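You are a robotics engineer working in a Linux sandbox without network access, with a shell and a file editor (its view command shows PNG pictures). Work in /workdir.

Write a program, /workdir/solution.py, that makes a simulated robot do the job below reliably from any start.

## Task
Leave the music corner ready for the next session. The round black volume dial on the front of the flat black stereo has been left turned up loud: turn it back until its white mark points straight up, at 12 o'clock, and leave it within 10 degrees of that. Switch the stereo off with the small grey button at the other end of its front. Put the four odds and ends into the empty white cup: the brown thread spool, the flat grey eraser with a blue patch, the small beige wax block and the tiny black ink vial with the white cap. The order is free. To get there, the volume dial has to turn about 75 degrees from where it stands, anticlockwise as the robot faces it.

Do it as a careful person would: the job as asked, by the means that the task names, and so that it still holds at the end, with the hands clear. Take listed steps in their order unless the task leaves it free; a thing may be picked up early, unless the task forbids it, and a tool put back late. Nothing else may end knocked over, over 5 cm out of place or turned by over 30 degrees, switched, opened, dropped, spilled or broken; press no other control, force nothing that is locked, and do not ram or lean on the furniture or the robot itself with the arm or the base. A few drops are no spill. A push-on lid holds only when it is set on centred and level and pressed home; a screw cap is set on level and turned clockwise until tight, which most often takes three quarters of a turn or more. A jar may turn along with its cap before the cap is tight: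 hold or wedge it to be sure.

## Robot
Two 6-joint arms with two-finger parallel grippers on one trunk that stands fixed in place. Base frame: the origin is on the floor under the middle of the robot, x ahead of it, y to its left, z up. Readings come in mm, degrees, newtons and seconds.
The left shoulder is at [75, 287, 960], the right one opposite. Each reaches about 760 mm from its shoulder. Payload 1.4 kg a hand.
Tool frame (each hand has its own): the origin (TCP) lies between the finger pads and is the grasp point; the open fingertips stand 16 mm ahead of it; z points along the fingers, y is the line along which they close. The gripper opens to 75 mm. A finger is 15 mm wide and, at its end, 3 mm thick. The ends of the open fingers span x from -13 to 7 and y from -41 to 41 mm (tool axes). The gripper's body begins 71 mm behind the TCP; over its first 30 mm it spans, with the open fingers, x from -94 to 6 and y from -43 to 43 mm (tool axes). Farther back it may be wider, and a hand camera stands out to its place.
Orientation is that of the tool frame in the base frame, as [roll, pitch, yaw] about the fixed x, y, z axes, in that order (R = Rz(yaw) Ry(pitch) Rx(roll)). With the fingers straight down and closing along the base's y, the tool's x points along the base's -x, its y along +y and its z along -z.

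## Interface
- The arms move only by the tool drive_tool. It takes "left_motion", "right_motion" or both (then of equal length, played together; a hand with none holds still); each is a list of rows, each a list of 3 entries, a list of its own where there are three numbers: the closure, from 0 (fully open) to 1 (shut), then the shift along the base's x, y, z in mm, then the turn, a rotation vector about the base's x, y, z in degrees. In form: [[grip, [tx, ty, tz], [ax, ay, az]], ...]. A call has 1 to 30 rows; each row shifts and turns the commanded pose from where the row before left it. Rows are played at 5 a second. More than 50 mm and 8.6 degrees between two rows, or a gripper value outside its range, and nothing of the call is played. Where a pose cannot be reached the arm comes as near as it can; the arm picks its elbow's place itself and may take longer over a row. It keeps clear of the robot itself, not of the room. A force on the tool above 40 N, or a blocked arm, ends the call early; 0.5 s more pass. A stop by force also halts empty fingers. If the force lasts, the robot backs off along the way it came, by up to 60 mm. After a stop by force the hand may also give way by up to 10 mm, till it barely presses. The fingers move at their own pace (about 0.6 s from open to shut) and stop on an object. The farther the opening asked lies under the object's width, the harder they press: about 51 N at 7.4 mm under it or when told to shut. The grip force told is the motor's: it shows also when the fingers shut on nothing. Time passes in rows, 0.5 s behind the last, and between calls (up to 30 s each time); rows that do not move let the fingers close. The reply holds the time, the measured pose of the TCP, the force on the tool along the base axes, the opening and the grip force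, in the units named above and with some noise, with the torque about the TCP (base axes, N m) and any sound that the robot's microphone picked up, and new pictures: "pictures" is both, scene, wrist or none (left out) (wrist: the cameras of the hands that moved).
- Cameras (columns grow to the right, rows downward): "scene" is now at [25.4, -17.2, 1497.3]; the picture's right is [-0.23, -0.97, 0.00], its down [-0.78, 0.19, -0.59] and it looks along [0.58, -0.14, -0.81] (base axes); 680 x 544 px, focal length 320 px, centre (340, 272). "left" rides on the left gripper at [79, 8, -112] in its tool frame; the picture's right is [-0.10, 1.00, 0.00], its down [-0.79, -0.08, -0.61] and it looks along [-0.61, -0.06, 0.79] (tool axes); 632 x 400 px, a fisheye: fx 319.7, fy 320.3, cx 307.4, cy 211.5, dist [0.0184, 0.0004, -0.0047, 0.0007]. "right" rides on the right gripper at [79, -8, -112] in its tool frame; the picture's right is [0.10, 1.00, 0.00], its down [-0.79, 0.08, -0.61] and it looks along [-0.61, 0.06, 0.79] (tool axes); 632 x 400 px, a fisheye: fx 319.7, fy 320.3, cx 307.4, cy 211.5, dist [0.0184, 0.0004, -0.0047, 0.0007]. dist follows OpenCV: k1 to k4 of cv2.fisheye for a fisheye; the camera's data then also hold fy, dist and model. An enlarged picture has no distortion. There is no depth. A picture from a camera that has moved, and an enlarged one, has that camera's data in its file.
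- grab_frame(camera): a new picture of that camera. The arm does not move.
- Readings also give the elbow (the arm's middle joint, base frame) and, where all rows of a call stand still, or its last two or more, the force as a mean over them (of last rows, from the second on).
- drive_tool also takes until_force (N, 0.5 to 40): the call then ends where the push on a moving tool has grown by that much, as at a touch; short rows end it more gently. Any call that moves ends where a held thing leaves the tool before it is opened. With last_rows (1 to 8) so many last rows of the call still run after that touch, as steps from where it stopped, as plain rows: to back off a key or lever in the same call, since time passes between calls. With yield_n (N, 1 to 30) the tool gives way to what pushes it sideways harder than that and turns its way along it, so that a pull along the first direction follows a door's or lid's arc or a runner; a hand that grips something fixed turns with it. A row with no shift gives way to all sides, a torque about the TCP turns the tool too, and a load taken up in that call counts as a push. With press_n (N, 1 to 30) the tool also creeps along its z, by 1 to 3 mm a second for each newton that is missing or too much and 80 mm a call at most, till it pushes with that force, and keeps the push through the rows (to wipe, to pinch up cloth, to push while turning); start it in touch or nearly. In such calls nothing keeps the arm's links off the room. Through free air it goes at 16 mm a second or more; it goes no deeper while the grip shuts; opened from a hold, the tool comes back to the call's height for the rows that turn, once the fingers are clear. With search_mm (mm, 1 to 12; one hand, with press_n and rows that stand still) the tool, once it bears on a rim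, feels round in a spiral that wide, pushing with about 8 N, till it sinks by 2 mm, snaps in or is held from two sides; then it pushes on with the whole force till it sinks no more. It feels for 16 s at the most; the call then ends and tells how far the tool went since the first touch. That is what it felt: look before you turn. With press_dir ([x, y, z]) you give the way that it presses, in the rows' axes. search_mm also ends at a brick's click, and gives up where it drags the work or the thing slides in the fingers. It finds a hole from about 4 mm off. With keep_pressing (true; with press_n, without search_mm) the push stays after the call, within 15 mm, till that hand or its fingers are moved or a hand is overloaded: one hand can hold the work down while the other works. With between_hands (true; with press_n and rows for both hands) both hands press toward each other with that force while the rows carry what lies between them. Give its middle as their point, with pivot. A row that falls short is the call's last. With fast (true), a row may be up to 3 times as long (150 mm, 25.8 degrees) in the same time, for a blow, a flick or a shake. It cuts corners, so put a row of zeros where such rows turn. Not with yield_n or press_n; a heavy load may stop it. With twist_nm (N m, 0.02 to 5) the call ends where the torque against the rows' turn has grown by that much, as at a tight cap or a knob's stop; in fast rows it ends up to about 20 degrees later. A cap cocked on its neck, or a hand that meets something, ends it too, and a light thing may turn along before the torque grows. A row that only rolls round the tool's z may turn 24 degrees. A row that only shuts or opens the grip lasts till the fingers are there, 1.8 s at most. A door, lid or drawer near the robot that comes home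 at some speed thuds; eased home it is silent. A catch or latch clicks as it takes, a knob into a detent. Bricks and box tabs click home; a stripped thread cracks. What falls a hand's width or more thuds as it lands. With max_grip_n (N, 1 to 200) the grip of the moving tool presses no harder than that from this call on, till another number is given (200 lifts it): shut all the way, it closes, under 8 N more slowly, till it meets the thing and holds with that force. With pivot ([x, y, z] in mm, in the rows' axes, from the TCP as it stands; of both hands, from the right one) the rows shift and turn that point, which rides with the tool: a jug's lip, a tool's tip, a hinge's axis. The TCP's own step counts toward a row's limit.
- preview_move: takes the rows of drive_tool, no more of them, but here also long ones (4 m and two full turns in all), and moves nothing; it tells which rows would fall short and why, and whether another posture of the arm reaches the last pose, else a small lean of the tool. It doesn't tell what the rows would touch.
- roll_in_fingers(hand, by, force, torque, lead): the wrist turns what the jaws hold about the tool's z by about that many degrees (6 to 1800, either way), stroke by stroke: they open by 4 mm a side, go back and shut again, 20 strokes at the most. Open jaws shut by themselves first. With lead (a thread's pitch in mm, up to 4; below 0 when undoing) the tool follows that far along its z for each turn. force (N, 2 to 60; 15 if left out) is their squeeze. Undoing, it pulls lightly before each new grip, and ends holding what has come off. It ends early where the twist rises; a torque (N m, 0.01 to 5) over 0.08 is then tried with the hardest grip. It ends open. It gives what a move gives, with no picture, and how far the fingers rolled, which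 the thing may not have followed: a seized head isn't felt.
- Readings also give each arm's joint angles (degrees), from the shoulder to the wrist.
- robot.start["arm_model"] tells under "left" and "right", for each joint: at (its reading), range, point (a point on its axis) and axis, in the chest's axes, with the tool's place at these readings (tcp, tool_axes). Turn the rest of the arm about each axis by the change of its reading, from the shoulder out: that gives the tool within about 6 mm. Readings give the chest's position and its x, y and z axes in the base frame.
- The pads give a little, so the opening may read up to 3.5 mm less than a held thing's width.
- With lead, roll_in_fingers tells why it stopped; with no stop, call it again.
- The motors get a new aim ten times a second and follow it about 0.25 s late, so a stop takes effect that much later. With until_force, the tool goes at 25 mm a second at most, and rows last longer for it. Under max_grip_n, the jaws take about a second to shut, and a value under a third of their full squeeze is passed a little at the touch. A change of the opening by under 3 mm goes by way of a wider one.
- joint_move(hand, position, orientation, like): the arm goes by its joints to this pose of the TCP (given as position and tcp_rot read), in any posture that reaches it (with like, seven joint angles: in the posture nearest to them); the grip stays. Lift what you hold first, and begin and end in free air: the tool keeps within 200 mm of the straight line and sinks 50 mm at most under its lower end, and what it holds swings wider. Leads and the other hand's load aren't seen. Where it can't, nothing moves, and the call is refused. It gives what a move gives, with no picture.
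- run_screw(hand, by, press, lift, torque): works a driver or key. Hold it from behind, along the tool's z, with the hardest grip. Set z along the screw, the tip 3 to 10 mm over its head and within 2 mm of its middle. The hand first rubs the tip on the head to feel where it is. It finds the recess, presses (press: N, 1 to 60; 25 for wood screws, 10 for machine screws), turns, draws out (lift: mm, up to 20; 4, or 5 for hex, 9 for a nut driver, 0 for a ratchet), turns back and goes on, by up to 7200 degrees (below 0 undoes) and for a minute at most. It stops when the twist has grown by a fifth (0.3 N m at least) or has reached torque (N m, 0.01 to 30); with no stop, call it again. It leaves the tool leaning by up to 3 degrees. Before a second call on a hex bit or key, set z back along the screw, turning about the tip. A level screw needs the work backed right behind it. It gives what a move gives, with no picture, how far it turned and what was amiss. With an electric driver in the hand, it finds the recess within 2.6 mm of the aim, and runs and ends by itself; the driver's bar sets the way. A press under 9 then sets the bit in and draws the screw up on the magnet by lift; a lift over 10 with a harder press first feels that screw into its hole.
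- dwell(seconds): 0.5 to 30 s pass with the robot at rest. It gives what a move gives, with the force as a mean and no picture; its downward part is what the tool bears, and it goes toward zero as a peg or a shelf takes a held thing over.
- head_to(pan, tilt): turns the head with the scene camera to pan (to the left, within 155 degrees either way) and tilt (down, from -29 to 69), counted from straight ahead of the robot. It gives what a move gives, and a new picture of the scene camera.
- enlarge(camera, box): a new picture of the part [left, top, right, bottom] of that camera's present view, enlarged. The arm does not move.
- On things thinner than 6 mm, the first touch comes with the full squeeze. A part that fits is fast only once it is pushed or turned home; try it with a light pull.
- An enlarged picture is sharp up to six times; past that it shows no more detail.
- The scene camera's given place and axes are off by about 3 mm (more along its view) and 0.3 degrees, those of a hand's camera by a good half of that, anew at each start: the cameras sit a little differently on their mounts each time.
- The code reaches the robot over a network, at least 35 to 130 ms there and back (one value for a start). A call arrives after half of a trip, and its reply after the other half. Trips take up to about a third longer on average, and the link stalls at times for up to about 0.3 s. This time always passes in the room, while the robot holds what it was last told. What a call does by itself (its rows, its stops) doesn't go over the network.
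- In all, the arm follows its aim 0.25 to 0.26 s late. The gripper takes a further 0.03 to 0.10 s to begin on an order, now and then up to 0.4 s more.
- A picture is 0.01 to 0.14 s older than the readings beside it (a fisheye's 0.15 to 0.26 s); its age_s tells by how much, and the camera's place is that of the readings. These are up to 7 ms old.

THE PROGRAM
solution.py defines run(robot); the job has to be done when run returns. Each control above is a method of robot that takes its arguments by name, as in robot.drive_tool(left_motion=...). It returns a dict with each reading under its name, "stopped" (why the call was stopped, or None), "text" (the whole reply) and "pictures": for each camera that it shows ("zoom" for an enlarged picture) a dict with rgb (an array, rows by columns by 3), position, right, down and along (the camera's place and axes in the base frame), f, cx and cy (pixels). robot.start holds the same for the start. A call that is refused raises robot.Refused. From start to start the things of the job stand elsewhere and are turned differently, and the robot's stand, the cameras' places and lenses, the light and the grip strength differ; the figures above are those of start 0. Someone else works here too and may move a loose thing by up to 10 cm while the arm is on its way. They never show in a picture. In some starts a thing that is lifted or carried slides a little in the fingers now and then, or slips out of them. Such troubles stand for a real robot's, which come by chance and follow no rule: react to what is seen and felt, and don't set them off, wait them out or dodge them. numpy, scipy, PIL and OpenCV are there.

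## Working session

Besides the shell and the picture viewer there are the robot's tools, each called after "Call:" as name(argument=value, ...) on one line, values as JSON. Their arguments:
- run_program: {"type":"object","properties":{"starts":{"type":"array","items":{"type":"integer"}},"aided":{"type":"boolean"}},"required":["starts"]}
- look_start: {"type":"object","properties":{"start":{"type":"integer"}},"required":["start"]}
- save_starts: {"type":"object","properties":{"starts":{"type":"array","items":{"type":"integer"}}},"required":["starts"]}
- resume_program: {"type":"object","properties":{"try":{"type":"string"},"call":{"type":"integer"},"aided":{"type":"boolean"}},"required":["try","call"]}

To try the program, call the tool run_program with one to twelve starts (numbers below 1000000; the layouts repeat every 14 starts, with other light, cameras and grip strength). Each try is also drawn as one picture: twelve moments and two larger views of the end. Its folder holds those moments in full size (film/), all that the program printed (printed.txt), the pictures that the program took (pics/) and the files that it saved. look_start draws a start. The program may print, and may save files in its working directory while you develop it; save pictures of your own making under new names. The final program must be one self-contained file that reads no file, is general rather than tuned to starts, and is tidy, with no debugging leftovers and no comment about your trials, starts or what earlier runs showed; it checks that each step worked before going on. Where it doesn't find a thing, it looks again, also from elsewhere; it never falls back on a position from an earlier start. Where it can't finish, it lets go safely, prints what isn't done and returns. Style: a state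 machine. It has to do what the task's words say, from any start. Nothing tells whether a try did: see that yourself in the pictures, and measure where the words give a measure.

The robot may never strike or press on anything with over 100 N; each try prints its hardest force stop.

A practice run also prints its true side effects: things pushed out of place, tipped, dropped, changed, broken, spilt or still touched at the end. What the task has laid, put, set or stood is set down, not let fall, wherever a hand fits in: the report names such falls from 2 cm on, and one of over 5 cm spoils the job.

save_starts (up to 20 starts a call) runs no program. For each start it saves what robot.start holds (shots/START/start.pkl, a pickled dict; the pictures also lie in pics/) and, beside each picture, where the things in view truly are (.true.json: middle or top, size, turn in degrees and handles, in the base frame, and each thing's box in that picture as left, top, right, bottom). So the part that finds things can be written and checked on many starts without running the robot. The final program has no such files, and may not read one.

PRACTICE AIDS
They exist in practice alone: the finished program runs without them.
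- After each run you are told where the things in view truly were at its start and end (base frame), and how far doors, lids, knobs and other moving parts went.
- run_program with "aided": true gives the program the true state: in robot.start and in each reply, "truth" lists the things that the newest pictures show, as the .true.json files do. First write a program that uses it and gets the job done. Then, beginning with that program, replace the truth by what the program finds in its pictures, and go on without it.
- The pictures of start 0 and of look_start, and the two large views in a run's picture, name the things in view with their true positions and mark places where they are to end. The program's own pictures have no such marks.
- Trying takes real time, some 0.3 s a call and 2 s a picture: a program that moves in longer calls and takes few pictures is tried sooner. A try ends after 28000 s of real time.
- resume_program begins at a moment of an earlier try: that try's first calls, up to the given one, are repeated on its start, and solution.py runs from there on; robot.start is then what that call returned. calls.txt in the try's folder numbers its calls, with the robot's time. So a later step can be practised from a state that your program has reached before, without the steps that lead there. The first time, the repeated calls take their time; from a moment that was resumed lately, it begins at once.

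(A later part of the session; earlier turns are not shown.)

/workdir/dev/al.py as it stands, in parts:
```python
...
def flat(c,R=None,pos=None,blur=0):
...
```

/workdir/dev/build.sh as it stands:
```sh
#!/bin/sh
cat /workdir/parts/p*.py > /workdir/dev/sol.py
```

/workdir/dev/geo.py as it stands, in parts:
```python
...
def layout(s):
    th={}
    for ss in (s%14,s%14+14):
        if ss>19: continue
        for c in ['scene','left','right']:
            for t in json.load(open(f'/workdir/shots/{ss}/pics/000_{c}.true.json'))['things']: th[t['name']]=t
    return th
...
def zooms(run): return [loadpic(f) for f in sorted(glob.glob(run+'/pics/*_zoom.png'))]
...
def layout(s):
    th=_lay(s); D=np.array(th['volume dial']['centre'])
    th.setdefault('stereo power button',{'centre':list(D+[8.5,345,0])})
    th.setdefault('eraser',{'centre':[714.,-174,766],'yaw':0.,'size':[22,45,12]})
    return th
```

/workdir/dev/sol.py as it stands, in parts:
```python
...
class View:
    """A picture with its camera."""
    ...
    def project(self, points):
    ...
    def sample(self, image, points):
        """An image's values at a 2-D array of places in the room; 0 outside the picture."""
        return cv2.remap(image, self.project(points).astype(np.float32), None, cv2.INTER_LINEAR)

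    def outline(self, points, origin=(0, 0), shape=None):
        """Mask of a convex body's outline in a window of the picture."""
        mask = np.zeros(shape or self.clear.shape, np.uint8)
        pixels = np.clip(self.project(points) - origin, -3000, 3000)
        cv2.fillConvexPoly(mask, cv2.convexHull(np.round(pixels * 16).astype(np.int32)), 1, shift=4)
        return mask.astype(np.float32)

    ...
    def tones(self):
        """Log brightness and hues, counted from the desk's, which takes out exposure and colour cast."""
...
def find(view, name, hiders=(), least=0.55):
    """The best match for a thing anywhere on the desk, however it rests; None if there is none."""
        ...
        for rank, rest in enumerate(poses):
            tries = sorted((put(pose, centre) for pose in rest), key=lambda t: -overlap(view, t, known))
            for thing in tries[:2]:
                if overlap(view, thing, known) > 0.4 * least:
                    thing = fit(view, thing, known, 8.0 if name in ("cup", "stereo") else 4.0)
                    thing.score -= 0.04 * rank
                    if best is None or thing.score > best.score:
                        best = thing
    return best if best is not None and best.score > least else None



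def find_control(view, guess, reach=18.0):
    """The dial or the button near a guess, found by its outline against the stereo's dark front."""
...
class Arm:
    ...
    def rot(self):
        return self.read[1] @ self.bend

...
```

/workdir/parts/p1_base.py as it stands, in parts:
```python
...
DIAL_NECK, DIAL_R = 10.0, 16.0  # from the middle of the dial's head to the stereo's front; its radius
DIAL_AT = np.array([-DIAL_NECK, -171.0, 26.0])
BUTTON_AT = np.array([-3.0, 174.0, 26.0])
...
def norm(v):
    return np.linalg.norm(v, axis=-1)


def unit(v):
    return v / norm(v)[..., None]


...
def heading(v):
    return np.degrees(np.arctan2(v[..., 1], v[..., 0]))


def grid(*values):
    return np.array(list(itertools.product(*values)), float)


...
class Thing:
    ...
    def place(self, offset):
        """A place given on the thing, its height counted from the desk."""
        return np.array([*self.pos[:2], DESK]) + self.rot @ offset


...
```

```bash
cd /workdir; cat dev/harness.py dev/e_common.py dev/e_dial4.py; cat dev/pl.py
```

```text
# dev only: records calls
import sys, pickle, time
import numpy as np
np.set_printoptions(precision=1,suppress=True,linewidth=220)
class Rec:
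    def __init__(s,robot):
        s._r=robot; s.start=robot.start; s.Refused=robot.Refused; s.n=0; s.calls=[]; s.truth={}; s.f=open('log.txt','w')
        s._t(robot.start)
    def _t(s,r):
        for t in r.get('truth') or []: s.truth[t['name']]=t
    def log(s,*a): print(*a,file=s.f,flush=True)
    def __getattr__(s,name):
        def call(**k):
            r=getattr(s._r,name)(**k); s.n+=1; s._t(r)
            q={a:b for a,b in r.items() if a!='pictures'}; s.calls.append((name,k,q))
            extra=[l for l in r.get('text','').split('\n') if (':' not in l or 'heard' in l or 'reach' in l)]
            for h in ('left','right'):
                if h+'_motion' in k:
                    rows=k[h+'_motion']
                    s.log(f"  #{s.n} {h[0]} n{len(rows)} g{rows[-1][0]:.2f} d{np.sum([x[1] for x in rows],0)} -> {np.array(r[h+'_position'])} w{r[h+'_opening']} G{r[h+'_grasp_force']} F{np.array(r[h+'_ft_force'])}",r['stopped'] or '',*extra)
            return r
        return call
    def close(s): pickle.dump(s.calls,open('calls.pkl','wb')); s.f.close()
import sys; sys.path.insert(0,'/workdir/dev')
from sol import *
from harness import Rec
def zoom(robot,scene,P,f):
    k=f/scene.focal[0]; half=np.array([340,272])/k
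    u=np.clip(scene.project(P),half,np.array([680,544])-half)
    return View(robot.enlarge(camera='scene',box=[int(round(a)) for a in (*(u-half),*(u+half))])['pictures']['zoom'])
def run(robot):
    robot=Rec(robot); log=robot.log
    A,L=Arm(robot,'right'),Arm(robot,'left')
    PR=(np.array([240,-360,970.]),facing(-15,5)); PL=(np.array([240,340,970.]),facing(15,5))
    A.go(*PR,pace=40); L.go(*PL,pace=40)
    scene=View(robot.head_to(pan=-7,tilt=52)['pictures']['scene'])
    z2=zoom(robot,scene,[580,-70,760],700); z3=zoom(robot,scene,[570,-150,760],1150)
    desk=DeskMap([z2,z3]); st=find(z2,'stereo',least=0.4); cup=find(z3,'cup',[st])
    obs=[cup]+[t for t in (find(z3,n,[cup,st]) for n in ODDS) if t]
    case=Thing('case',st.place([130,0,36]),st.rot)
    dial=find_control(zoom(robot,scene,st.place(DIAL_AT),1900),Thing('dial',st.place(DIAL_AT),st.rot))
    btn=find_control(zoom(robot,scene,st.place(BUTTON_AT),1900),Thing('button',st.place(BUTTON_AT),st.rot))
    log('dial',dial.pos,'btn',btn.pos,'true',robot.truth['volume dial']['centre'])
import sys; sys.path.insert(0,'/workdir/dev')
from sol import *
from harness import Rec
def zoom(robot,scene,P,f):
    k=f/scene.focal[0]; half=np.array([340,272])/k
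    u=np.clip(scene.project(P),half,np.array([680,544])-half)
    return View(robot.enlarge(camera='scene',box=[int(round(a)) for a in (*(u-half),*(u+half))])['pictures']['zoom'])
def run(robot):
    robot=Rec(robot); log=robot.log
    A,L=Arm(robot,'right'),Arm(robot,'left')
    PR=(np.array([240,-360,970.]),facing(-15,5)); PL=(np.array([240,340,970.]),facing(15,5))
    A.go(*PR,pace=40); L.go(*PL,pace=40)
    scene=View(robot.head_to(pan=-7,tilt=52)['pictures']['scene'])
    z2=zoom(robot,scene,[580,-70,760],700); z3=zoom(robot,scene,[570,-150,760],1150)
    desk=DeskMap([z2,z3]); st=find(z2,'stereo',least=0.4); cup=find(z3,'cup',[st])
    obs=[cup]+[t for t in (find(z3,n,[cup,st]) for n in ODDS) if t]
    case=Thing('case',st.place([130,0,36]),st.rot)
    dial=find_control(zoom(robot,scene,st.place(DIAL_AT),1900),Thing('dial',st.place(DIAL_AT),st.rot))
    btn=find_control(zoom(robot,scene,st.place(BUTTON_AT),1900),Thing('button',st.place(BUTTON_AT),st.rot))
    log('dial',dial.pos,'btn',btn.pos,'true',robot.truth['volume dial']['centre'])
    now=lambda:robot.truth['volume dial']['now']
    for az,tilt,roll,sgn in ((0,50,0,1),(0,55,-30,1),(0,55,-55,1),(0,55,-90,-1),(35,55,40,-1),(20,55,75,1),(10,45,80,1)):
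        R=facing(az,tilt,roll); a=R[:,2]
        A.open_to(50)
        tips=np.vstack([finger_points(30,s) for s in (1,-1)]); tips=tips[tips[:,2]>5]
        czs=np.arange(4,16,0.5); cz=next((c for c in czs if case.distance(carried(tips,dial.pos-R@[0,0,c],R)).min()>1.5),16)
        P=dial.pos-R@[0,0,cz]
        A.travel(P-60*a+[0,0,50],R); A.look(desk)
        A.go(P-30*a,R); v,ok=A.look(desk); log('=====',az,tilt,roll,'skew %.0f'%np.degrees(np.arcsin(abs(R[0,1]))),'cz',cz,'located',ok,rotvec(A.bend),A.offset,'now',now())
        A.go(P-14*a,R); A.settle(P-14*a,[2,2,2]); A.go(P,R) if 0 else A.nudge(P-A.pos); A.settle(P,[1.5,2.5,2.5],3); log('miss',A.pos-P,rotvec(A.rot@R.T),A.reply['right_ft_force'])
        A.open_to(0,max_grip_n=20,pictures='wrist'); log('shut',A.opening,A.reply['right_grasp_force'],A.pos-P,now(),A.reply['right_ft_force'])
        r0=A.rot; c=dial.pos-A.offset; line=[]
        for i in range(3):
            T=spin(X,-9*sgn); A._drive([(c+T@(A.aim[0]-c),T@A.aim[1])],pictures='wrist'); line.append('%.1f/%.1f w%.1f'%(rotvec(A.rot@r0.T)[0],now(),A.opening))
        log(*line,A.reply['right_ft_force'],A.reply['right_moment'])
        A.open_to(50,pictures='wrist'); log('opened',A.pos-P,now())
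        A.nudge(-40*A.rot[:,2],pictures='wrist'); log('back',now())
        A.go(P-60*a+[0,0,50],R)
    robot.close()
import geo, numpy as np, time, sys
from sol import *
np.set_printoptions(precision=0,suppress=True,linewidth=200)
NM={'cup':'mixing cup','wax':'wax block','spool':'thread spool','vial':'ink vial','eraser':'eraser'}
class Fake(Arm):
    def __init__(s,side): s.side=side; s.bend=np.eye(3); s.offset=np.zeros(3)
A,L=Fake('right'),Fake('left')
def ang(R): return np.array([heading(np.cross(R[:,1],Z)),np.degrees(np.arccos(-R[2,2])),np.degrees(np.arcsin(R[2,1]))]).astype(int)
def world(s):
    th=geo.layout(s); D=np.array(th['volume dial']['centre'])+[-1.3,0,0]
    T={n:Thing(n,np.array([*th[NM[n]]['centre'][:2],DESK+KINDS[n].size[2]/2]),spin(Z,th[NM[n]]['yaw'] if n in('wax','eraser') else 0)) for n in NM}
    for n,o in (('dial',[0,0,0]),('case',[140,171,10]),('button',[8,345,0])): T[n]=Thing(n,D+o,np.eye(3))
    return T
if __name__=='__main__':
  for s in range(14):
    T=world(s); taken=[]; line=f'{s:2d} '; t0=time.time()
    for n in sys.argv[1].split(','):
        t=T.pop(n); p=plan_pick(A,t,list(T.values()))
        if p is None: line+=f'|{n} NONE'; continue
        load=Thing(n,p.rot.T@(t.pos-p.pos),p.rot.T@t.rot); w=26 if n=='spool' else 45 if p.opening>60 else 22
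        r=plan_place(A,load,w,T['cup'],taken,[x for k,x in T.items() if k!='cup'],n=='eraser')
        line+=f'|{n[:2]}{ang(p.rot)[:2]}w{p.opening:.0f} g{p.gap:.0f}'
        if r is None: line+=' NOPLACE'; continue
        q,spot,above=r; taken.append((spot,{'wax':14,'spool':13,'vial':11}.get(n,20),t.kind.size[2]))
        line+=f'>{ang(q.rot)} r{norm(spot):.0f} f{above:.0f}'
    t1=time.time(); p=plan_pinch(A,T['dial'],[T['cup'],T['case']]); b=plan_press(L,T['button'],[T['cup'],T['case']])
    print(line,f'{t1-t0:.1f}s', '' if len(sys.argv)<3 else (p and (ang(p.rot),round(p.gap),round(p.opening)), b and (ang(b.rot),round(b.gap)), round(time.time()-t1,1)))
```

```bash
cd /workdir; cat dev/geo.py; cat dev/mont.py; ls runs/007_start30 runs/007_start30/pics | head -60; cat dev/v1.py; cat runs/011_start1/log.txt | head -40
```

```text
from lib import *
import json
def layout(s):
    th={}
    for ss in (s%14,s%14+14):
        if ss>19: continue
        for c in ['scene','left','right']:
            for t in json.load(open(f'/workdir/shots/{ss}/pics/000_{c}.true.json'))['things']: th[t['name']]=t
    return th
def hand_pts(w,h='right'):
    P=[]
    for z in (16,10,3,-5,-13,-21,-30,-40,-50,-60,-71):
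        xl=np.interp(-z,[-16,0,20,40,50,60,71],[-2,-14,-30,-48,-61,-86,-94])
        for x in np.linspace(xl,6,max(2,int((6-xl)/12)+2)):
            for s in (1,-1):
                P+=[(x,s*w/2,z),(x,s*(w/2+3+0.31*(16-z)),z)]
    nf=len(P)
    b=max(48,w/2+32)
    for x in np.linspace(-94,6,7):
        for y in np.linspace(-b,b,7):
            P+=[(x,y,-72),(x,y,-95)]
    for z in (-115,-135,-155,-180,-200):
        for a in np.arange(0,6.28,0.52): P.append((-44+(29 if z>-150 else 36)*np.cos(a),(29 if z>-150 else 36)*np.sin(a),z))
    cy=-8 if h=='right' else 8
    for dx,dz in ((16,0),(-16,0),(0,16),(0,-16),(8,8),(-8,8),(8,-8)):
        for y in (-15,0,15): P.append((86+dx,cy+y,-121+dz))
    for x in range(-10,70,12): P.append((x,0,-118))
    return np.array(P,float),nf
def sbox(P,lo,hi):
    d=np.maximum(np.array(lo)-P,P-np.array(hi)); return np.linalg.norm(np.maximum(d,0),axis=-1)+np.minimum(d.max(-1),0)
def scyl(P,c,r,z0,z1):
    d=np.stack([np.hypot(P[...,0]-c[0],P[...,1]-c[1])-r,np.maximum(z0-P[...,2],P[...,2]-z1)],-1)
    return np.linalg.norm(np.maximum(d,0),axis=-1)+np.minimum(d.max(-1),0)
def ikv(h,p,R):
    sg=1 if h=='right' else -1
    w=p+R@np.array([-44,0,-166.4])-BASE[h]
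    a=np.arctan2(w[...,1],w[...,0]); e=np.stack([np.cos(a),np.sin(a),0*a],-1); n=np.stack([-e[...,1],e[...,0],0*a],-1)
    dot=lambda a,b:(a*b).sum(-1)
    z=R[...,2]; zi=unit(z-n*dot(z,n)[...,None])
    w4=w-L3*zi-20*e
    r,hh=dot(w4,e),w4[...,2]; d=np.hypot(r,hh)
    c=(d*d-L1*L1-L2*L2)/(2*L1*L2)
    el=np.arccos(np.clip(c,-1,1)); q2=np.degrees(np.arctan2(r,hh)-np.arctan2(L2*np.sin(el),L1+L2*np.cos(el)))
    q3=np.degrees(el)+OFF
    q4=np.degrees(np.arctan2(dot(zi,e),zi[...,2]))%360-q2-q3
    a5=np.cross(n,zi); q5=np.degrees(np.arcsin(np.clip(dot(z,n),-1,1))); y0=np.cross(z,a5)
    q6=np.degrees(np.arctan2(dot(R[...,0],y0),dot(R[...,0],a5)))
    return np.stack([sg*np.degrees(a),q2,q3,q4,90-sg*q5,sg*q6],-1), L1+L2-d
def grip_R(az,el,t):
    az,el,t=np.broadcast_arrays(az,el,t); z=0*az
    return rv(np.stack([z,z,az],-1))@rv(np.stack([el,z,z],-1))@rv(np.stack([z,180-t,z],-1))
def zoom_at(robot,c,P,k):
    u=project(c,P); w,h=340/k,272/k
    u=np.clip(u,[w,h],[680-w,544-h])
    return robot.enlarge(camera='scene',box=[round(u[0]-w),round(u[1]-h),round(u[0]+w),round(u[1]+h)])['pictures']['zoom']
def park(robot,L,A):
    L.go([240,340,970],orient(15,5,0)); A.go([240,-360,970],orient(-15,5,0))
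import glob,os,re
def loadpic(f):
    c=json.load(open(f[:-4]+'.json')); c={k:(np.array(v) if isinstance(v,list) else v) for k,v in c.items()}
    c['rgb']=cv2.imread(f)[...,::-1].copy(); return c
def zooms(run): return [loadpic(f) for f in sorted(glob.glob(run+'/pics/*_zoom.png'))]
RUNS=sorted(glob.glob('/workdir/runs/005_*')+glob.glob('/workdir/runs/007_*'))
def startof(run): return int(re.search(r'start(\d+)',run).group(1))
_lay=layout
def layout(s):
    th=_lay(s); D=np.array(th['volume dial']['centre'])
    th.setdefault('stereo power button',{'centre':list(D+[8.5,345,0])})
    th.setdefault('eraser',{'centre':[714.,-174,766],'yaw':0.,'size':[22,45,12]})
    return th
import sys,cv2,numpy as np,glob
# usage: mont.py cols scale crop(l,t,r,b or -) files...
cols=int(sys.argv[1]); s=float(sys.argv[2]); crop=sys.argv[3]; ims=[]
for f in sys.argv[4:]:
    im=cv2.imread(f)
    if crop!='-': l,t,r,b=map(int,crop.split(',')); im=im[t:b,l:r]
    im=cv2.resize((255*(im/255.)**0.65).astype(np.uint8),None,fx=s,fy=s,interpolation=cv2.INTER_CUBIC if s>1 else cv2.INTER_AREA)
    cv2.putText(im,f.split('/')[-1][:-4],(3,14),0,0.5,(0,255,255)); ims.append(im)
h=max(i.shape[0] for i in ims); w=max(i.shape[1] for i in ims)
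ims=[np.pad(i,((0,h-i.shape[0]),(0,w-i.shape[1]),(0,0))) for i in ims]
while len(ims)%cols: ims.append(ims[0]*0)
cv2.imwrite('/workdir/dev/o.png',np.vstack([np.hstack(ims[i:i+cols]) for i in range(0,len(ims),cols)]))
runs/007_start30:
calls.txt
film
film.png
log.txt
out.pkl
pics
printed.txt
solution.py

runs/007_start30/pics:
000_left.json
000_left.png
000_right.json
000_right.png
000_scene.json
000_scene.png
003_scene.json
003_scene.png
004_zoom.json
004_zoom.png
005_zoom.json
005_zoom.png
006_zoom.json
006_zoom.png
007_zoom.json
007_zoom.png
008_zoom.json
008_zoom.png
010_right.json
010_right.png
013_right.json
013_right.png
015_right.json
015_right.png
import geo, numpy as np, time, cv2
from sol import *
np.set_printoptions(precision=1,suppress=True,linewidth=200)
NM={'cup':'mixing cup','wax':'wax block','spool':'thread spool','vial':'ink vial','eraser':'eraser'}
for run in geo.RUNS:
    th=geo.layout(geo.startof(run)); Zs=geo.zooms(run); v=View(Zs[1]); t0=time.time()
    st=find(View(Zs[0]),'stereo',least=0.4); cup=find(v,'cup',[st]); F={'cup':cup}
    for n in ODDS: F[n]=find(v,n,[cup,st] if cup else [])
    E={n:(t.pos-th[NM[n]]['centre'])[:2] for n,t in F.items() if t}
    m=np.median(list(E.values()),0); line=f'{geo.startof(run)} {time.time()-t0:.1f}s '
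    for n,t in F.items():
        if not t: line+=f'| {n} NONE '; continue
        f=find(v,n,[x for x in F.values() if x]+[st],least=0.3)
        line+=f'|{n[:2]} {t.score:.2f}({f.score if f else 0:.2f}) {norm(E[n]-m):.1f}'+('' if t.upright else 'LYING')
        if n in('wax','eraser'): line+=' %.0f'%((heading(t.rot[:,0])-th[NM[n]]['yaw']+45)%90-45)
    if st:
        line+=f'|st {st.score:.2f} {(st.pos-th["volume dial"]["centre"]-[8,171,0])[:2]-m} {heading(st.rot[:,0]):.1f}'
        d=find_control(View(Zs[2]),Thing('dial',st.place(DIAL_AT),st.rot)); line+=f'|d {d.score:.2f} {(d.pos-th["volume dial"]["centre"])[:2]-m}'
        if len(Zs)>3: b=find_control(View(Zs[3]),Thing('button',st.place(BUTTON_AT),st.rot)); line+=f'|b {b.score:.2f} {(b.pos-d.pos)[:2]}'
    print(line)
  #1 r n7 g0.00 d[  -8.4 -249.9  -53.4] -> [ 239.6 -361.1  969.4] w75.0 G0.1 F[-0.9  1.6 -0.3] 
  #2 l n7 g0.00 d[-17.5 252.7 -53.5] -> [241.5 344.  972.6] w74.8 G0.0 F[ 1.  -1.5  0.7] 
dial [ 674.3 -114.9  786. ] btn [683.6 232.1 786. ] true [670.0, -118.0, 786.0]
  #8 r n2 g0.33 d[0. 0. 0.] -> [ 238.9 -361.2  968.5] w50.3 G0.1 F[1.7 0.1 2. ] 
  #9 r n22 g0.33 d[384.5 245.1 -92.2] -> [ 623.7 -115.7  881.1] w50.3 G0.0 F[1.8 0.4 0.1] 
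  #12 r n3 g0.33 d[ 24.    1.  -66.2] -> [ 648.  -112.5  816.4] w50.3 G0.0 F[-10.4  -3.7   1.9] 
===== 0 50 0 skew 0 cz 5.0 located True [-1.4  0.4  5.6] [-0.2 -2.6 -3.9] now 75.0
  #15 r n1 g0.33 d[11.4  1.6 -9.5] -> [ 659.3 -110.2  807.8] w50.3 G0.1 F[-7.5 -3.4  1.1] 
  #16 r n1 g0.33 d[ 0.4 -1.7 -4.6] -> [ 659.3 -111.1  805.2] w50.3 G0.0 F[-1.3 -0.3  1.5] 
  #17 r n1 g0.33 d[ 0.4 -1.  -2.5] -> [ 660.1 -112.4  803.5] w50.3 G0.1 F[-6.3 -2.5  2.8] 
  #18 r n2 g0.33 d[ 10.5   0.1 -10.4] -> [ 665.2 -113.7  790.4] w50.3 G0.4 F[-11.8  -3.7   3.1] 
  #19 r n1 g0.33 d[4.3 1.1 2.1] -> [ 665.4 -113.7  790.3] w50.3 G0.1 F[-13.   -4.1   4.3] 
  #20 r n1 g0.33 d[4.1 1.1 2.2] -> [ 665.7 -113.8  790.5] w50.3 G0.6 F[-13.5  -4.    3.8] 
  #21 r n1 g0.33 d[3.9 1.2 2.1] -> [ 666.2 -113.9  790.5] w50.3 G0.5 F[-15.3  -3.5   4.5] 
miss [-4.4 -1.6 -2.6] [-1.4  3.4 -0.1] [-15.3, -3.5, 4.5]
  #22 r n2 g1.00 d[0. 0. 0.] -> [ 666.4 -115.   790.1] w31.3 G15.9 F[2.  3.  6.5] 
shut 31.3 15.9 [-4.2 -2.7 -3. ] 74.9 [2.0, 3.0, 6.5]
  #23 r n2 g1.00 d[ 0.   0.2 -0.1] -> [ 665.5 -114.8  790.7] w31.2 G16.1 F[-19.7  -6.8   4.5] 
  #24 r n2 g1.00 d[ 0.   0.1 -0.1] -> [ 664.9 -114.4  792.4] w31.4 G16.9 F[3.  4.7 4.5] 
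  #25 r n2 g1.00 d[ 0.   0.1 -0.2] -> [ 663.8 -114.2  793.3] w31.4 G16.2 F[0.8 4.7 3.5] 
-8.9/68.0 w31.2 -18.3/60.0 w31.4 -27.8/51.1 w31.4 [0.8, 4.7, 3.5] [0.11, 0.22, -0.19]
  #26 r n2 g0.33 d[0. 0. 0.] -> [ 664.3 -115.4  794.8] w49.4 G0.0 F[-12.5  -1.4   5.2] 
opened [-6.3 -3.1  1.7] 51.0
  #27 r n5 g0.33 d[-28.7  13.8  24.1] -> [ 652.4 -102.4  808.1] w50.4 G0.0 F[ 9.3  4.6 -1. ] 
back 51.0
  #28 r n4 g0.33 d[-30.2 -15.   66.9] -> [ 624.  -111.3  873.2] w50.4 G0.1 F[ 7.1  3.6 -0.4] 
  #29 r n2 g0.33 d[0. 0. 0.] -> [ 624.  -111.6  873.1] w50.4 G0.1 F[ 5.1  2.6 -0.7] 
  #30 r n5 g0.33 d[-8.8  0.  -0.8] -> [ 615.5 -114.7  871.9] w50.4 G0.0 F[ 0.5 -0.8 -1. ] 
  #33 r n3 g0.33 d[ 25.3   0.8 -63.6] -> [ 635.6 -111.2  817.5] w50.4 G0.1 F[-6.6 -2.   2. ] 
===== 0 55 -30 skew 17 cz 11.5 located True [-1.4 -0.4  5.3] [-1.4 -1.8 -6. ] now 51.0
  #36 r n1 g0.33 d[ 13.7  -1.6 -10.7] -> [ 653.  -112.7  810.9] w50.4 G0.0 F[-10.7  -4.3   2.3] 
  #37 r n1 g0.33 d[ 1.4 -0.3 -3.4] -> [ 655.3 -112.5  807.7] w50.4 G0.0 F[-6.2 -2.7  2.2] 
  #38 r n2 g0.33 d[11.  -0.6 -9.1] -> [ 658.7 -111.3  805.5] w50.4 G0.0 F[-16.5  -4.1   7.3] 
  #39 r n1 g0.33 d[ 6.  -1.4 -5.5] -> [ 659.1 -111.5  804.6] w50.3 G0.0 F[-23.2  -5.2   9.9] 
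  #40 r n1 g0.33 d[ 5.7 -1.3 -4.8] -> [ 659.4 -111.7  804.3] w50.3 G0.0 F[-26.6  -4.6  12.3] 
  #41 r n1 g0.33 d[ 5.5 -1.1 -4.5] -> [ 661.5 -112.1  801.9] w50.5 G0.1 F[-24.4  -3.6  13.1] 
miss [-4.8  1.   3.3] [-4.1  3.2 -1.7] [-24.4, -3.6, 13.1]
  #42 r n2 g1.00 d[0. 0. 0.] -> [ 665.  -114.5  798. ] w30.0 G16.3 F[-16.7  -0.3  10.2] 
shut 30.0 16.3 [-1.3 -1.4 -0.6] 50.6 [-16.7, -0.3, 10.2]
  #43 r n2 g1.00 d[ 0.  -1.9  0.9] -> [ 664.1 -114.   797.6] w29.9 G16.6 F[-15.5  -0.4  10.8] 
```

View /workdir/start0/pics/000_scene.png

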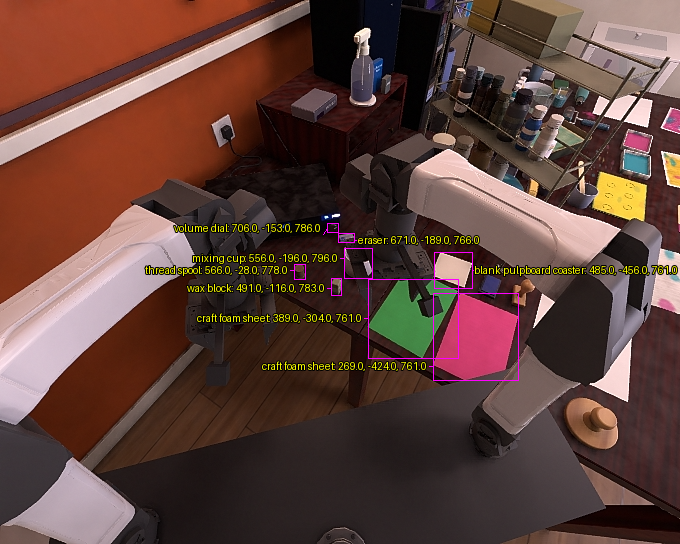

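```bash
cd /workdir; python dev/mont.py 3 0.7 - runs/007_start30/pics/00{4,5,6,7,8}_zoom.png runs/008_start1/pics/056_zoom.png; cd dev; python - <<'E'
import geo,numpy as np
for s in range(14):
    th=geo.layout(s)
    print(s,' '.join(f"{n[:9]}:{int(th[n]['centre'][0])},{int(th[n]['centre'][1])}"+(f"/{th[n]['yaw']:.0f}" if n in('wax block','eraser') else '') for n in ('volume dial','mixing cup','wax block','thread spool','ink vial','eraser')))
E
```

```text
0 volume di:706,-153 mixing cu:556,-196 wax block:491,-116/-34 thread sp:566,-28 ink vial:509,-268 eraser:671,-189/1
1 volume di:670,-118 mixing cu:419,-93 wax block:445,4/-66 thread sp:530,7 ink vial:474,-233 eraser:640,-203/166
2 volume di:670,-118 mixing cu:501,-82 wax block:397,-95/15 thread sp:530,7 ink vial:474,-233 eraser:614,-235/127
3 volume di:741,-118 mixing cu:535,-34 wax block:521,-129/-41 thread sp:601,7 ink vial:545,-233 eraser:667,-166/-54
4 volume di:670,-118 mixing cu:532,-134 wax block:424,-76/-87 thread sp:530,7 ink vial:474,-233 eraser:605,-192/-127
5 volume di:706,-153 mixing cu:511,-85 wax block:450,-148/-35 thread sp:566,-28 ink vial:509,-268 eraser:603,-232/12
6 volume di:741,-118 mixing cu:557,-63 wax block:508,-168/86 thread sp:601,7 ink vial:545,-233 eraser:587,-280/162
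7 volume di:705,-153 mixing cu:549,-139 wax block:488,-214/76 thread sp:566,-28 ink vial:509,-269 eraser:712,-250/20
8 volume di:705,-83 mixing cu:580,-72 wax block:461,-157/-49 thread sp:566,42 ink vial:509,-198 eraser:714,-174/0
9 volume di:670,-118 mixing cu:525,-148 wax block:441,-61/14 thread sp:530,7 ink vial:474,-233 eraser:634,-306/-160
10 volume di:741,-118 mixing cu:593,-102 wax block:489,-159/-102 thread sp:601,7 ink vial:545,-233 eraser:709,-331/155
11 volume di:705,-153 mixing cu:495,-95 wax block:445,-182/84 thread sp:566,-28 ink vial:509,-269 eraser:634,-202/113
12 volume di:706,-153 mixing cu:555,-172 wax block:467,-78/69 thread sp:566,-28 ink vial:509,-268 eraser:611,-343/38
13 volume di:670,-118 mixing cu:513,-145 wax block:408,-109/165 thread sp:530,7 ink vial:474,-233 eraser:555,-248/102
```

View /workdir/dev/o.png

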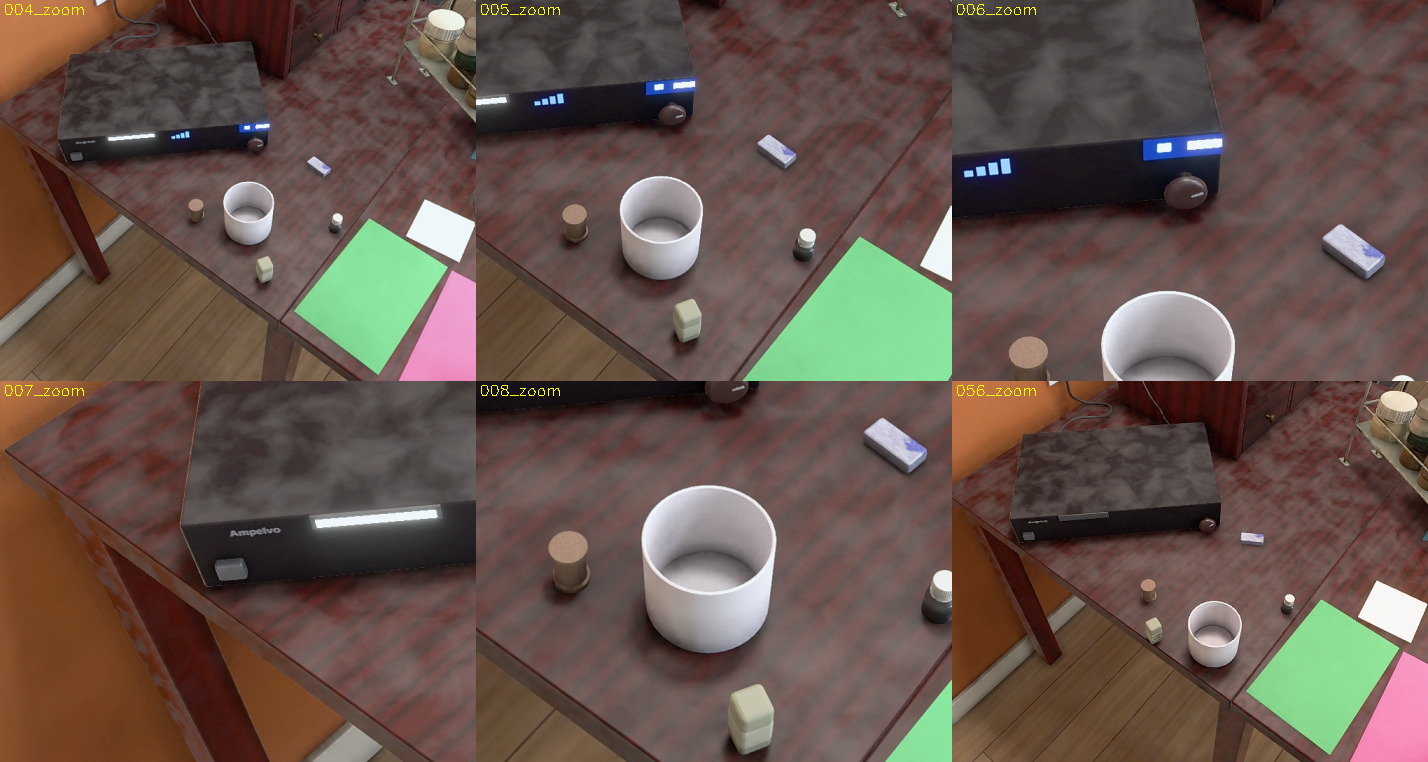

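```bash
cd /workdir; grep -n -A22 "button\|btn" runs/008_start1/solution.py | tail -32; grep -n " l n" runs/008_start1/log.txt | tail -22; grep -n " l n" runs/008_start4/log.txt | tail -16; cat runs/008_start1/printed.txt | tail -5; python - <<'E'
import pickle
c=pickle.load(open('/workdir/runs/011_start1/calls.pkl','rb'))
print(c[21][2]['text']); print([k for k in c[21][2]]); print(c[21][2]['truth'][:3])
E
```

```text
21-    # stroke pose
22-    G=grid(range(-20,41,5),range(35,71,3),(-90,90)); R=facing(G[:,0],G[:,1],G[:,2])
23-    c=np.stack([np.full(len(G),1.),np.sign(G[:,2])*-4.2,np.full(len(G),12.)],-1)
24-    top=dial.pos+[0,0,DIAL_R]
25-    P=top-np.einsum('nij,nj->ni',R,c); H=hand_points('right',0); far=H[:,2]<-10
26-    gap=np.min([np.min([t.distance(carried(H[far],P+d,R)).min(-1) for t in obs+[case]],0) for d in ([0,12,-4],[0,-12,-4])],0)
27-    reach=np.min([A.reach(P+d,R) for d in ([0,12,-20],[0,0,80])],0)
28-    cost=-np.minimum(gap,18)-np.minimum(reach,14)+0.08*abs(G[:,0])+0.1*abs(G[:,1]-60)
29-    i=cost.argmin(); log('plan',G[i],gap[i],reach[i],(R[i]@c[i])); R,P=R[i],P[i]
30-    A.open_to(0); A.travel(P+[-20,0,95],R); log('located',A.look(desk)[1],rotvec(A.bend),A.offset)
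31-    A.go(P+[0,-10,25],R); v,ok=A.look(desk); log('located',ok,rotvec(A.bend),A.offset,'now',robot.truth['volume dial']['now'])
32-    A.go(P+[0,-10,10],R); A.settle(P+[0,-10,10],[1.5,1.5,4]); log('miss',A.pos-P,rotvec(A.rot@R.T))
33-    A.nudge(np.array([0,0,-35.]),pictures='wrist'); log('pressed',A.pos-P,robot.truth['volume dial']['now'])
34-    for i in range(6):
35-        A.nudge(np.array([0,4,0.]),pictures='wrist'); log('stroke',A.pos-P,robot.truth['volume dial']['now'])
36-    A.nudge(np.array([0,0,60.]),pictures='wrist'); log('lifted',A.pos-P,robot.truth['volume dial']['now'])
37-    A.go(P+[-20,0,95],R); A.travel(*PR); zoom(robot,scene,dial.pos,1900)
38:    # button
39-    G=grid(range(-30,31,5),range(50,86,3),(-90,-45,0,45,90)); R=facing(G[:,0],G[:,1],G[:,2])
40:    face=btn.pos-[3,0,0]; P=face-R@np.array([2,0,16.]); H=hand_points('left',0); far=H[:,2]<-10
41-    W=carried(H[far],P+[6,0,-4],R); gap=np.minimum(np.min([t.distance(W).min(-1) for t in obs+[case]],0),np.where(desk.holds(W),W[...,2]-DESK,99).min(-1))
42-    reach=np.min([L.reach(P+d,R) for d in ([10,0,0],[-30,0,80])],0)
43-    cost=-np.minimum(gap,10)-np.minimum(reach,14)+0.08*abs(G[:,0])+0.2*abs(G[:,1]-85)
44-    i=cost.argmin(); log('plan',G[i],gap[i],reach[i]); R,P=R[i],P[i]
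45-    L.open_to(0); L.travel(P+[-40,0,110],R); log('located',L.look(desk)[1],rotvec(L.bend),L.offset)
46-    L.go(P+[-20,0,20],R); log('located',L.look(desk)[1],rotvec(L.bend),L.offset)
47-    L.go(P+[-10,0,0],R); L.settle(P+[-10,0,0],[3,2,2.5]); log('miss',L.pos-P)
48-    for i in range(7):
49:        L.nudge(np.array([3.,0,0]),pictures='wrist'); log('push',L.pos-P,robot.truth['stereo power button']['now'])
50:    L.nudge(np.array([-30.,0,0]),pictures='wrist'); log('back',L.pos-P,robot.truth['stereo power button'])
51-    L.go(P+[-40,0,110],R); L.travel(*PL); zoom(robot,scene,[580,-70,760],700)
52-    robot.close()
2:  #2 l n7 g0.00 d[-17.5 252.7 -53.5] -> [241.  343.8 972.2] w74.8 G0.0 F[ 2.1 -0.9  1.3]  left joints allow a turn about the tool's z of: [130.0, -130.0]
32:  #28 l n2 g1.00 d[0. 0. 0.] -> [240.6 343.4 971.8] w0.0 G39.8 F[ 0.  -0.2  0.1]  left joints allow a turn about the tool's z of: [130.0, -130.0]
33:  #29 l n24 g1.00 d[ 384.7 -105.9  -72.1] -> [627.6 234.6 902.7] w0.0 G40.3 F[-0.1  0.2  0.1]  left joints allow a turn about the tool's z of: [210.0, -20.0]
35:  #32 l n4 g1.00 d[ 20.   0. -90.] -> [641.3 234.9 812.5] w0.0 G39.5 F[-4.3  1.1  4.9]  left joints allow a turn about the tool's z of: [210.0, -20.0]
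37:  #35 l n1 g1.00 d[ 10.   0. -20.] -> [652.3 234.5 793.4] w0.0 G39.6 F[-4.6  0.3  3.4]  left joints allow a turn about the tool's z of: [210.0, -20.0]
38:  #36 l n1 g1.00 d[ 1.9 -0.3 -4.4] -> [654.8 234.2 789.4] w0.0 G40.1 F[-2.8  0.   3.6]  left joints allow a turn about the tool's z of: [210.0, -20.0]
40:  #37 l n1 g1.00 d[3. 0. 0.] -> [658.6 234.5 790.9] w0.0 G39.7 F[-4.9 -0.6  5.9]  left joints allow a turn about the tool's z of: [210.0, -20.0]
42:  #38 l n1 g1.00 d[3. 0. 0.] -> [662.  234.  790.6] w0.0 G40.0 F[-3.5 -0.1  3.5]  left joints allow a turn about the tool's z of: [210.0, -20.0]
44:  #39 l n1 g1.00 d[3. 0. 0.] -> [664.1 234.4 790.6] w0.0 G39.7 F[-5.8  0.4  4.5]  left joints allow a turn about the tool's z of: [210.0, -20.0] heard: click
46:  #40 l n1 g1.00 d[3. 0. 0.] -> [666.1 233.3 790. ] w0.0 G39.7 F[-9.3  1.1  7. ]  left joints allow a turn about the tool's z of: [210.0, -20.0]
48:  #41 l n1 g1.00 d[3. 0. 0.] -> [666.5 233.5 790.2] w0.0 G39.5 F[-15.5   0.7   7.6]  left joints allow a turn about the tool's z of: [210.0, -20.0]
50:  #42 l n1 g1.00 d[3. 0. 0.] -> [666.7 232.9 789.7] w0.0 G39.3 F[-20.4   1.    8.1]  left joints allow a turn about the tool's z of: [210.0, -20.0]
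52:  #43 l n1 g1.00 d[3. 0. 0.] -> [668.1 233.1 789.8] w0.0 G39.8 F[-20.4   2.8   7.3]  left joints allow a turn about the tool's z of: [210.0, -20.0]
54:  #44 l n4 g1.00 d[-30.   0.   0.] -> [644.7 234.4 772.5] w0.0 G40.0 F[ 2.1  1.  -4.8]  left joints allow a turn about the tool's z of: [210.0, -20.0]
56:  #45 l n5 g1.00 d[-22.9   0.3 114.4] -> [626.4 234.6 897. ] w0.0 G39.6 F[ 3.8 -0.3 -3.3]  left joints allow a turn about the tool's z of: [210.0, -20.0]
57:  #46 l n24 g1.00 d[-384.7  105.9   72.1] -> [239.  340.5 967.4] w0.0 G40.0 F[-0.8 -1.  -2.1]  left joints allow a turn about the tool's z of: [130.0, -120.0]
2:  #2 l n7 g0.00 d[-20.4 262.3 -54.1] -> [241.7 340.8 973.1] w75.1 G0.0 F[ 1.6 -1.   1.5]  left joints allow a turn about the tool's z of: [130.0, -120.0]
32:  #28 l n2 g1.00 d[0. 0. 0.] -> [240.2 339.3 971.2] w0.3 G42.3 F[-0.8 -1.  -1.9]  left joints allow a turn about the tool's z of: [130.0, -120.0]
33:  #29 l n24 g1.00 d[ 378.7 -114.6  -72.1] -> [620.  227.7 903.9] w0.3 G41.5 F[-2.   0.6  3.6]  left joints allow a turn about the tool's z of: [210.0, -20.0]
35:  #32 l n4 g1.00 d[ 20.   0. -90.] -> [637.1 226.2 810.4] w0.3 G41.6 F[-3.4  0.5  3.7]  left joints allow a turn about the tool's z of: [210.0, -20.0]
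37:  #35 l n1 g1.00 d[ 10.   0. -20.] -> [647.9 226.1 790. ] w0.3 G41.6 F[-3.5 -0.3  4. ]  left joints allow a turn about the tool's z of: [210.0, -20.0]
39:  #36 l n1 g1.00 d[3. 0. 0.] -> [652.1 226.1 793.6] w0.3 G41.2 F[-1.6  0.5  2.7]  left joints allow a turn about the tool's z of: [210.0, -20.0]
41:  #37 l n1 g1.00 d[3. 0. 0.] -> [654.8 226.6 793.8] w0.3 G41.0 F[-2.8 -0.3  3.9]  left joints allow a turn about the tool's z of: [210.0, -20.0]
43:  #38 l n1 g1.00 d[3. 0. 0.] -> [657.5 225.7 793.9] w0.3 G41.1 F[-3.2  0.6  0.8]  left joints allow a turn about the tool's z of: [210.0, -20.0]
45:  #39 l n1 g1.00 d[3. 0. 0.] -> [659.4 225.8 793.8] w0.3 G41.3 F[-5.8  0.8  4.7]  left joints allow a turn about the tool's z of: [210.0, -20.0] heard: click
47:  #40 l n1 g1.00 d[3. 0. 0.] -> [661.6 225.3 793.6] w0.3 G41.8 F[-7.6  0.8  5.6]  left joints allow a turn about the tool's z of: [210.0, -20.0]
49:  #41 l n1 g1.00 d[3. 0. 0.] -> [661.9 225.2 793.4] w0.3 G42.0 F[-15.4   1.6   8.8]  left joints allow a turn about the tool's z of: [210.0, -20.0]
51:  #42 l n1 g1.00 d[3. 0. 0.] -> [662.1 224.9 793.3] w0.3 G41.4 F[-18.    2.3   8.5]  left joints allow a turn about the tool's z of: [210.0, -20.0]
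53:  #43 l n4 g1.00 d[-30.   0.   0.] -> [638.5 226.2 776.3] w0.3 G41.4 F[ 2.7 -0.2 -4.2]  left joints allow a turn about the tool's z of: [210.0, -20.0]
55:  #44 l n5 g1.00 d[-21.   0. 110.] -> [620.1 225.3 893.3] w0.3 G41.7 F[ 3.6  0.8 -5. ]  left joints allow a turn about the tool's z of: [210.0, -20.0]
56:  #45 l n24 g1.00 d[-378.7  114.6   72.1] -> [240.5 339.5 967.3] w0.3 G41.9 F[ 1.8 -0.6 -0.8]  left joints allow a turn about the tool's z of: [130.0, -120.0]
clock: 29.6
left_position: [241.0, 343.7, 972.1]
left_tcp_rot: [179.7, 5.0, -165.0]
left_ft_force: [0.6, -0.4, 0.4]
left_mean force: [0.9, -0.32, 0.6]
left_moment: [0.04, 0.02, 0.04]
left_opening: 74.8
left_grasp_force: 0.2
left_joint angles: [-13.6, -13.8, 0.0, 117.8, 71.0, 90.4, 1.4]
left_elbow: [19.1, 287.9, 1216.1]
right_position: [666.4, -115.0, 790.1]
right_tcp_rot: [-170.2, 45.9, -170.2]
right_ft_force: [2.0, 3.0, 6.5]
right_mean force: [-10.7, -2.39, 4.76]
right_moment: [0.05, 0.21, -0.07]
right_opening: 31.3
right_grasp_force: 15.9
right_joint angles: [21.0, 66.1, 0.0, 55.6, 14.3, 107.7, 8.1]
right_elbow: [303.8, -206.6, 1071.8]
right joints allow a turn about the tool's z of: [110.0, -120.0]
chest position: [-0.3, 0.1, 960.0]
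chest axes: [[1.0, 0.0, 0.0004], [0.0, 1.0, 0.0], [-0.0004, 0.0, 1.0]]
head pan, tilt: [-6.9, 52.0]
['stopped', 'text', 'clock', 'left_position', 'left_tcp_rot', 'left_ft_force', 'left_mean force', 'left_moment', 'left_opening', 'left_grasp_force', 'left_joint angles', 'left_elbow', 'right_position', 'right_tcp_rot', 'right_ft_force', 'right_mean force', 'right_moment', 'right_opening', 'right_grasp_force', 'right_joint angles', 'right_elbow', "right joints allow a turn about the tool's z of", 'chest position', 'chest axes', 'head pan, tilt', 'truth']
[{'name': 'thread spool', 'centre': [530.0, 7.0, 778.0], 'size': [26.0, 26.0, 36.0], 'yaw': -45.0, 'tilt': 0, 'foot_top_z': [760.0, 796.0]}, {'name': 'mixing cup', 'centre': [419.0, -93.0, 796.0], 'size': [84.0, 83.0, 72.0], 'yaw': -135.0, 'tilt': 0, 'foot_top_z': [760.0, 832.0]}, {'name': 'eraser', 'centre': [640.0, -203.0, 766.0], 'size': [22.0, 45.0, 12.0], 'yaw': 166.0, 'tilt': 0, 'foot_top_z': [760.0, 772.0]}]
```

```bash
cd /workdir; python - <<'E'
import re
s=open('parts/p2_vision.py').read()
s=s.replace("    return best if best is not None and best.score > least else None\n\n\n\n","    return best if best is not None and best.score > least else None\n\n\n")
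s=s.rstrip()+'''


def mark_angle(view, dial):
    """The angle of the dial's white mark, clockwise from 12 o'clock; None if it doesn't show."""
    steps = np.arange(-15, 15.1, 0.25)
    face = grid(steps, steps).reshape(len(steps), len(steps), 2)  # up and to the right
    places = dial.pos + face @ np.array([Z, -dial.rot[:, 1]]) - MARK_AHEAD * dial.rot[:, 0]
    light = view.sample(view.rgb[..., 1].copy(), places)
    light = (light - cv2.morphologyEx(light, cv2.MORPH_OPEN, np.ones((21, 21), np.uint8))) * (norm(face) < 15)
    _, labels = cv2.connectedComponents((light > 0.5 * light.max()).astype(np.uint8))
    mark = labels == labels.flat[light.argmax()]
    weights = light[mark] - 0.4 * light.max()
    middle = np.average(face[mark], 0, weights)
    if light.max() < 20 or mark.sum() < 40 or not 4 < norm(middle) < 13:
        return None
    along = np.linalg.eigh(np.cov(face[mark].T, aweights=weights))[1][:, 1]
    along *= np.sign(along @ middle)
    return float(heading(unit(middle) + along))


def displays_lit(view, stereo):
    """Whether the strip of displays along the top of the stereo's front shines."""
    strip = grid([0], np.arange(-190, 100), np.arange(48, 68))
    light = view.sample(view.rgb.max(-1), (stereo.place(np.zeros(3)) + strip @ stereo.rot.T)[None])
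    return bool((light > 200).mean() > 0.03)


'''
open('parts/p2_vision.py','w').write(s)
s=open('parts/p1_base.py').read()
s=s.replace("DIAL_AT =","MARK_AHEAD = 4.5  # of the dial's middle\nDIAL_AT =")
open('parts/p1_base.py','w').write(s)
E
sh dev/build.sh; cd dev; cat > v4.py <<'E'
import geo, numpy as np, time, cv2, sol, pickle
from sol import *
np.set_printoptions(precision=1,suppress=True,linewidth=200)
for run in geo.RUNS+['/workdir/runs/008_start1','/workdir/runs/008_start4']:
    Zs=geo.zooms(run); w=View(Zs[0]); st=find(w,'stereo',least=0.4); line=run[-11:]
    for z in Zs:
        v=View(z)
        if v.focal[0]<800:
            strip = grid([0], np.arange(-190, 100), np.arange(48, 68))
            light = v.sample(v.rgb.max(-1), (st.place(np.zeros(3)) + strip @ st.rot.T)[None]); line+=' lit %.3f %.3f'%((light>200).mean(),(light>150).mean())
        if v.focal[0]>1800 and norm(v.project(st.place(DIAL_AT))-[340,272])<60:
            d=find_control(v,Thing('dial',st.place(DIAL_AT),st.rot)); r=[]
            for sol.MARK_AHEAD in (3.5,4.5,5.5): r.append(mark_angle(v,d))
            line+=f' | {np.array(r,float)}'
    v=View(Zs[1]); c=find(v,'cup',[st]); m=v.outline(c.points)>0; f=find(w,'cup',[st,c],0.3)
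    sp=lambda v,c: np.ptp(np.percentile(v.tones[...,0][cv2.erode(v.outline(c.points),np.ones((5,5)))>0],[15,85]))
    print(line,'spread %.2f'%sp(v,c), f and '%.2f %.2f'%(f.score,sp(w,f)))
E
python v4.py
```

```text
/005_start0 lit 0.202 0.271 | [85.6 82.2 78.3] spread 0.80 0.75 1.08
005_start10 lit 0.209 0.313 | [87.7 84.3 80.7] spread 0.86 0.68 1.12
005_start15 lit 0.205 0.288 spread 0.80 0.52 1.08
007_start30 lit 0.196 0.294 | [86.1 82.5 78.6] spread 0.75 0.68 1.10
007_start31 lit 0.190 0.256 spread 0.65 0.69 1.15
007_start32 lit 0.187 0.239 | [77.3 73.3 69.2] spread 0.86 0.69 1.26
007_start33 lit 0.194 0.280 spread 0.79 0.72 1.09
007_start34 lit 0.198 0.272 spread 0.79 0.63 1.21
007_start35 lit 0.199 0.304 spread 0.71 0.76 0.99
007_start36 lit 0.194 0.291 | [85.3 81.9 78.5] spread 0.73 0.68 1.14
007_start37 lit 0.205 0.278 | [86.5 82.6 78.3] spread 0.72 0.67 1.07
007_start39 lit 0.192 0.268 spread 0.84 0.74 1.05
007_start40 lit 0.200 0.295 | [81.5 80.  76.5] spread 0.72 0.75 1.05
007_start41 lit 0.213 0.318 spread 0.74 0.66 1.09
007_start52 lit 0.201 0.270 spread 0.85 0.67 1.22
/008_start1 lit 0.200 0.277 | [nan nan nan] | [97.5  nan 93. ] lit 0.000 0.000 spread 0.79 0.69 1.11
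/008_start4 lit 0.198 0.288 | [85.9 81.9 77.9] | [79.8 75.8 71.5] lit 0.000 0.000 spread 0.73 0.69 1.07
```

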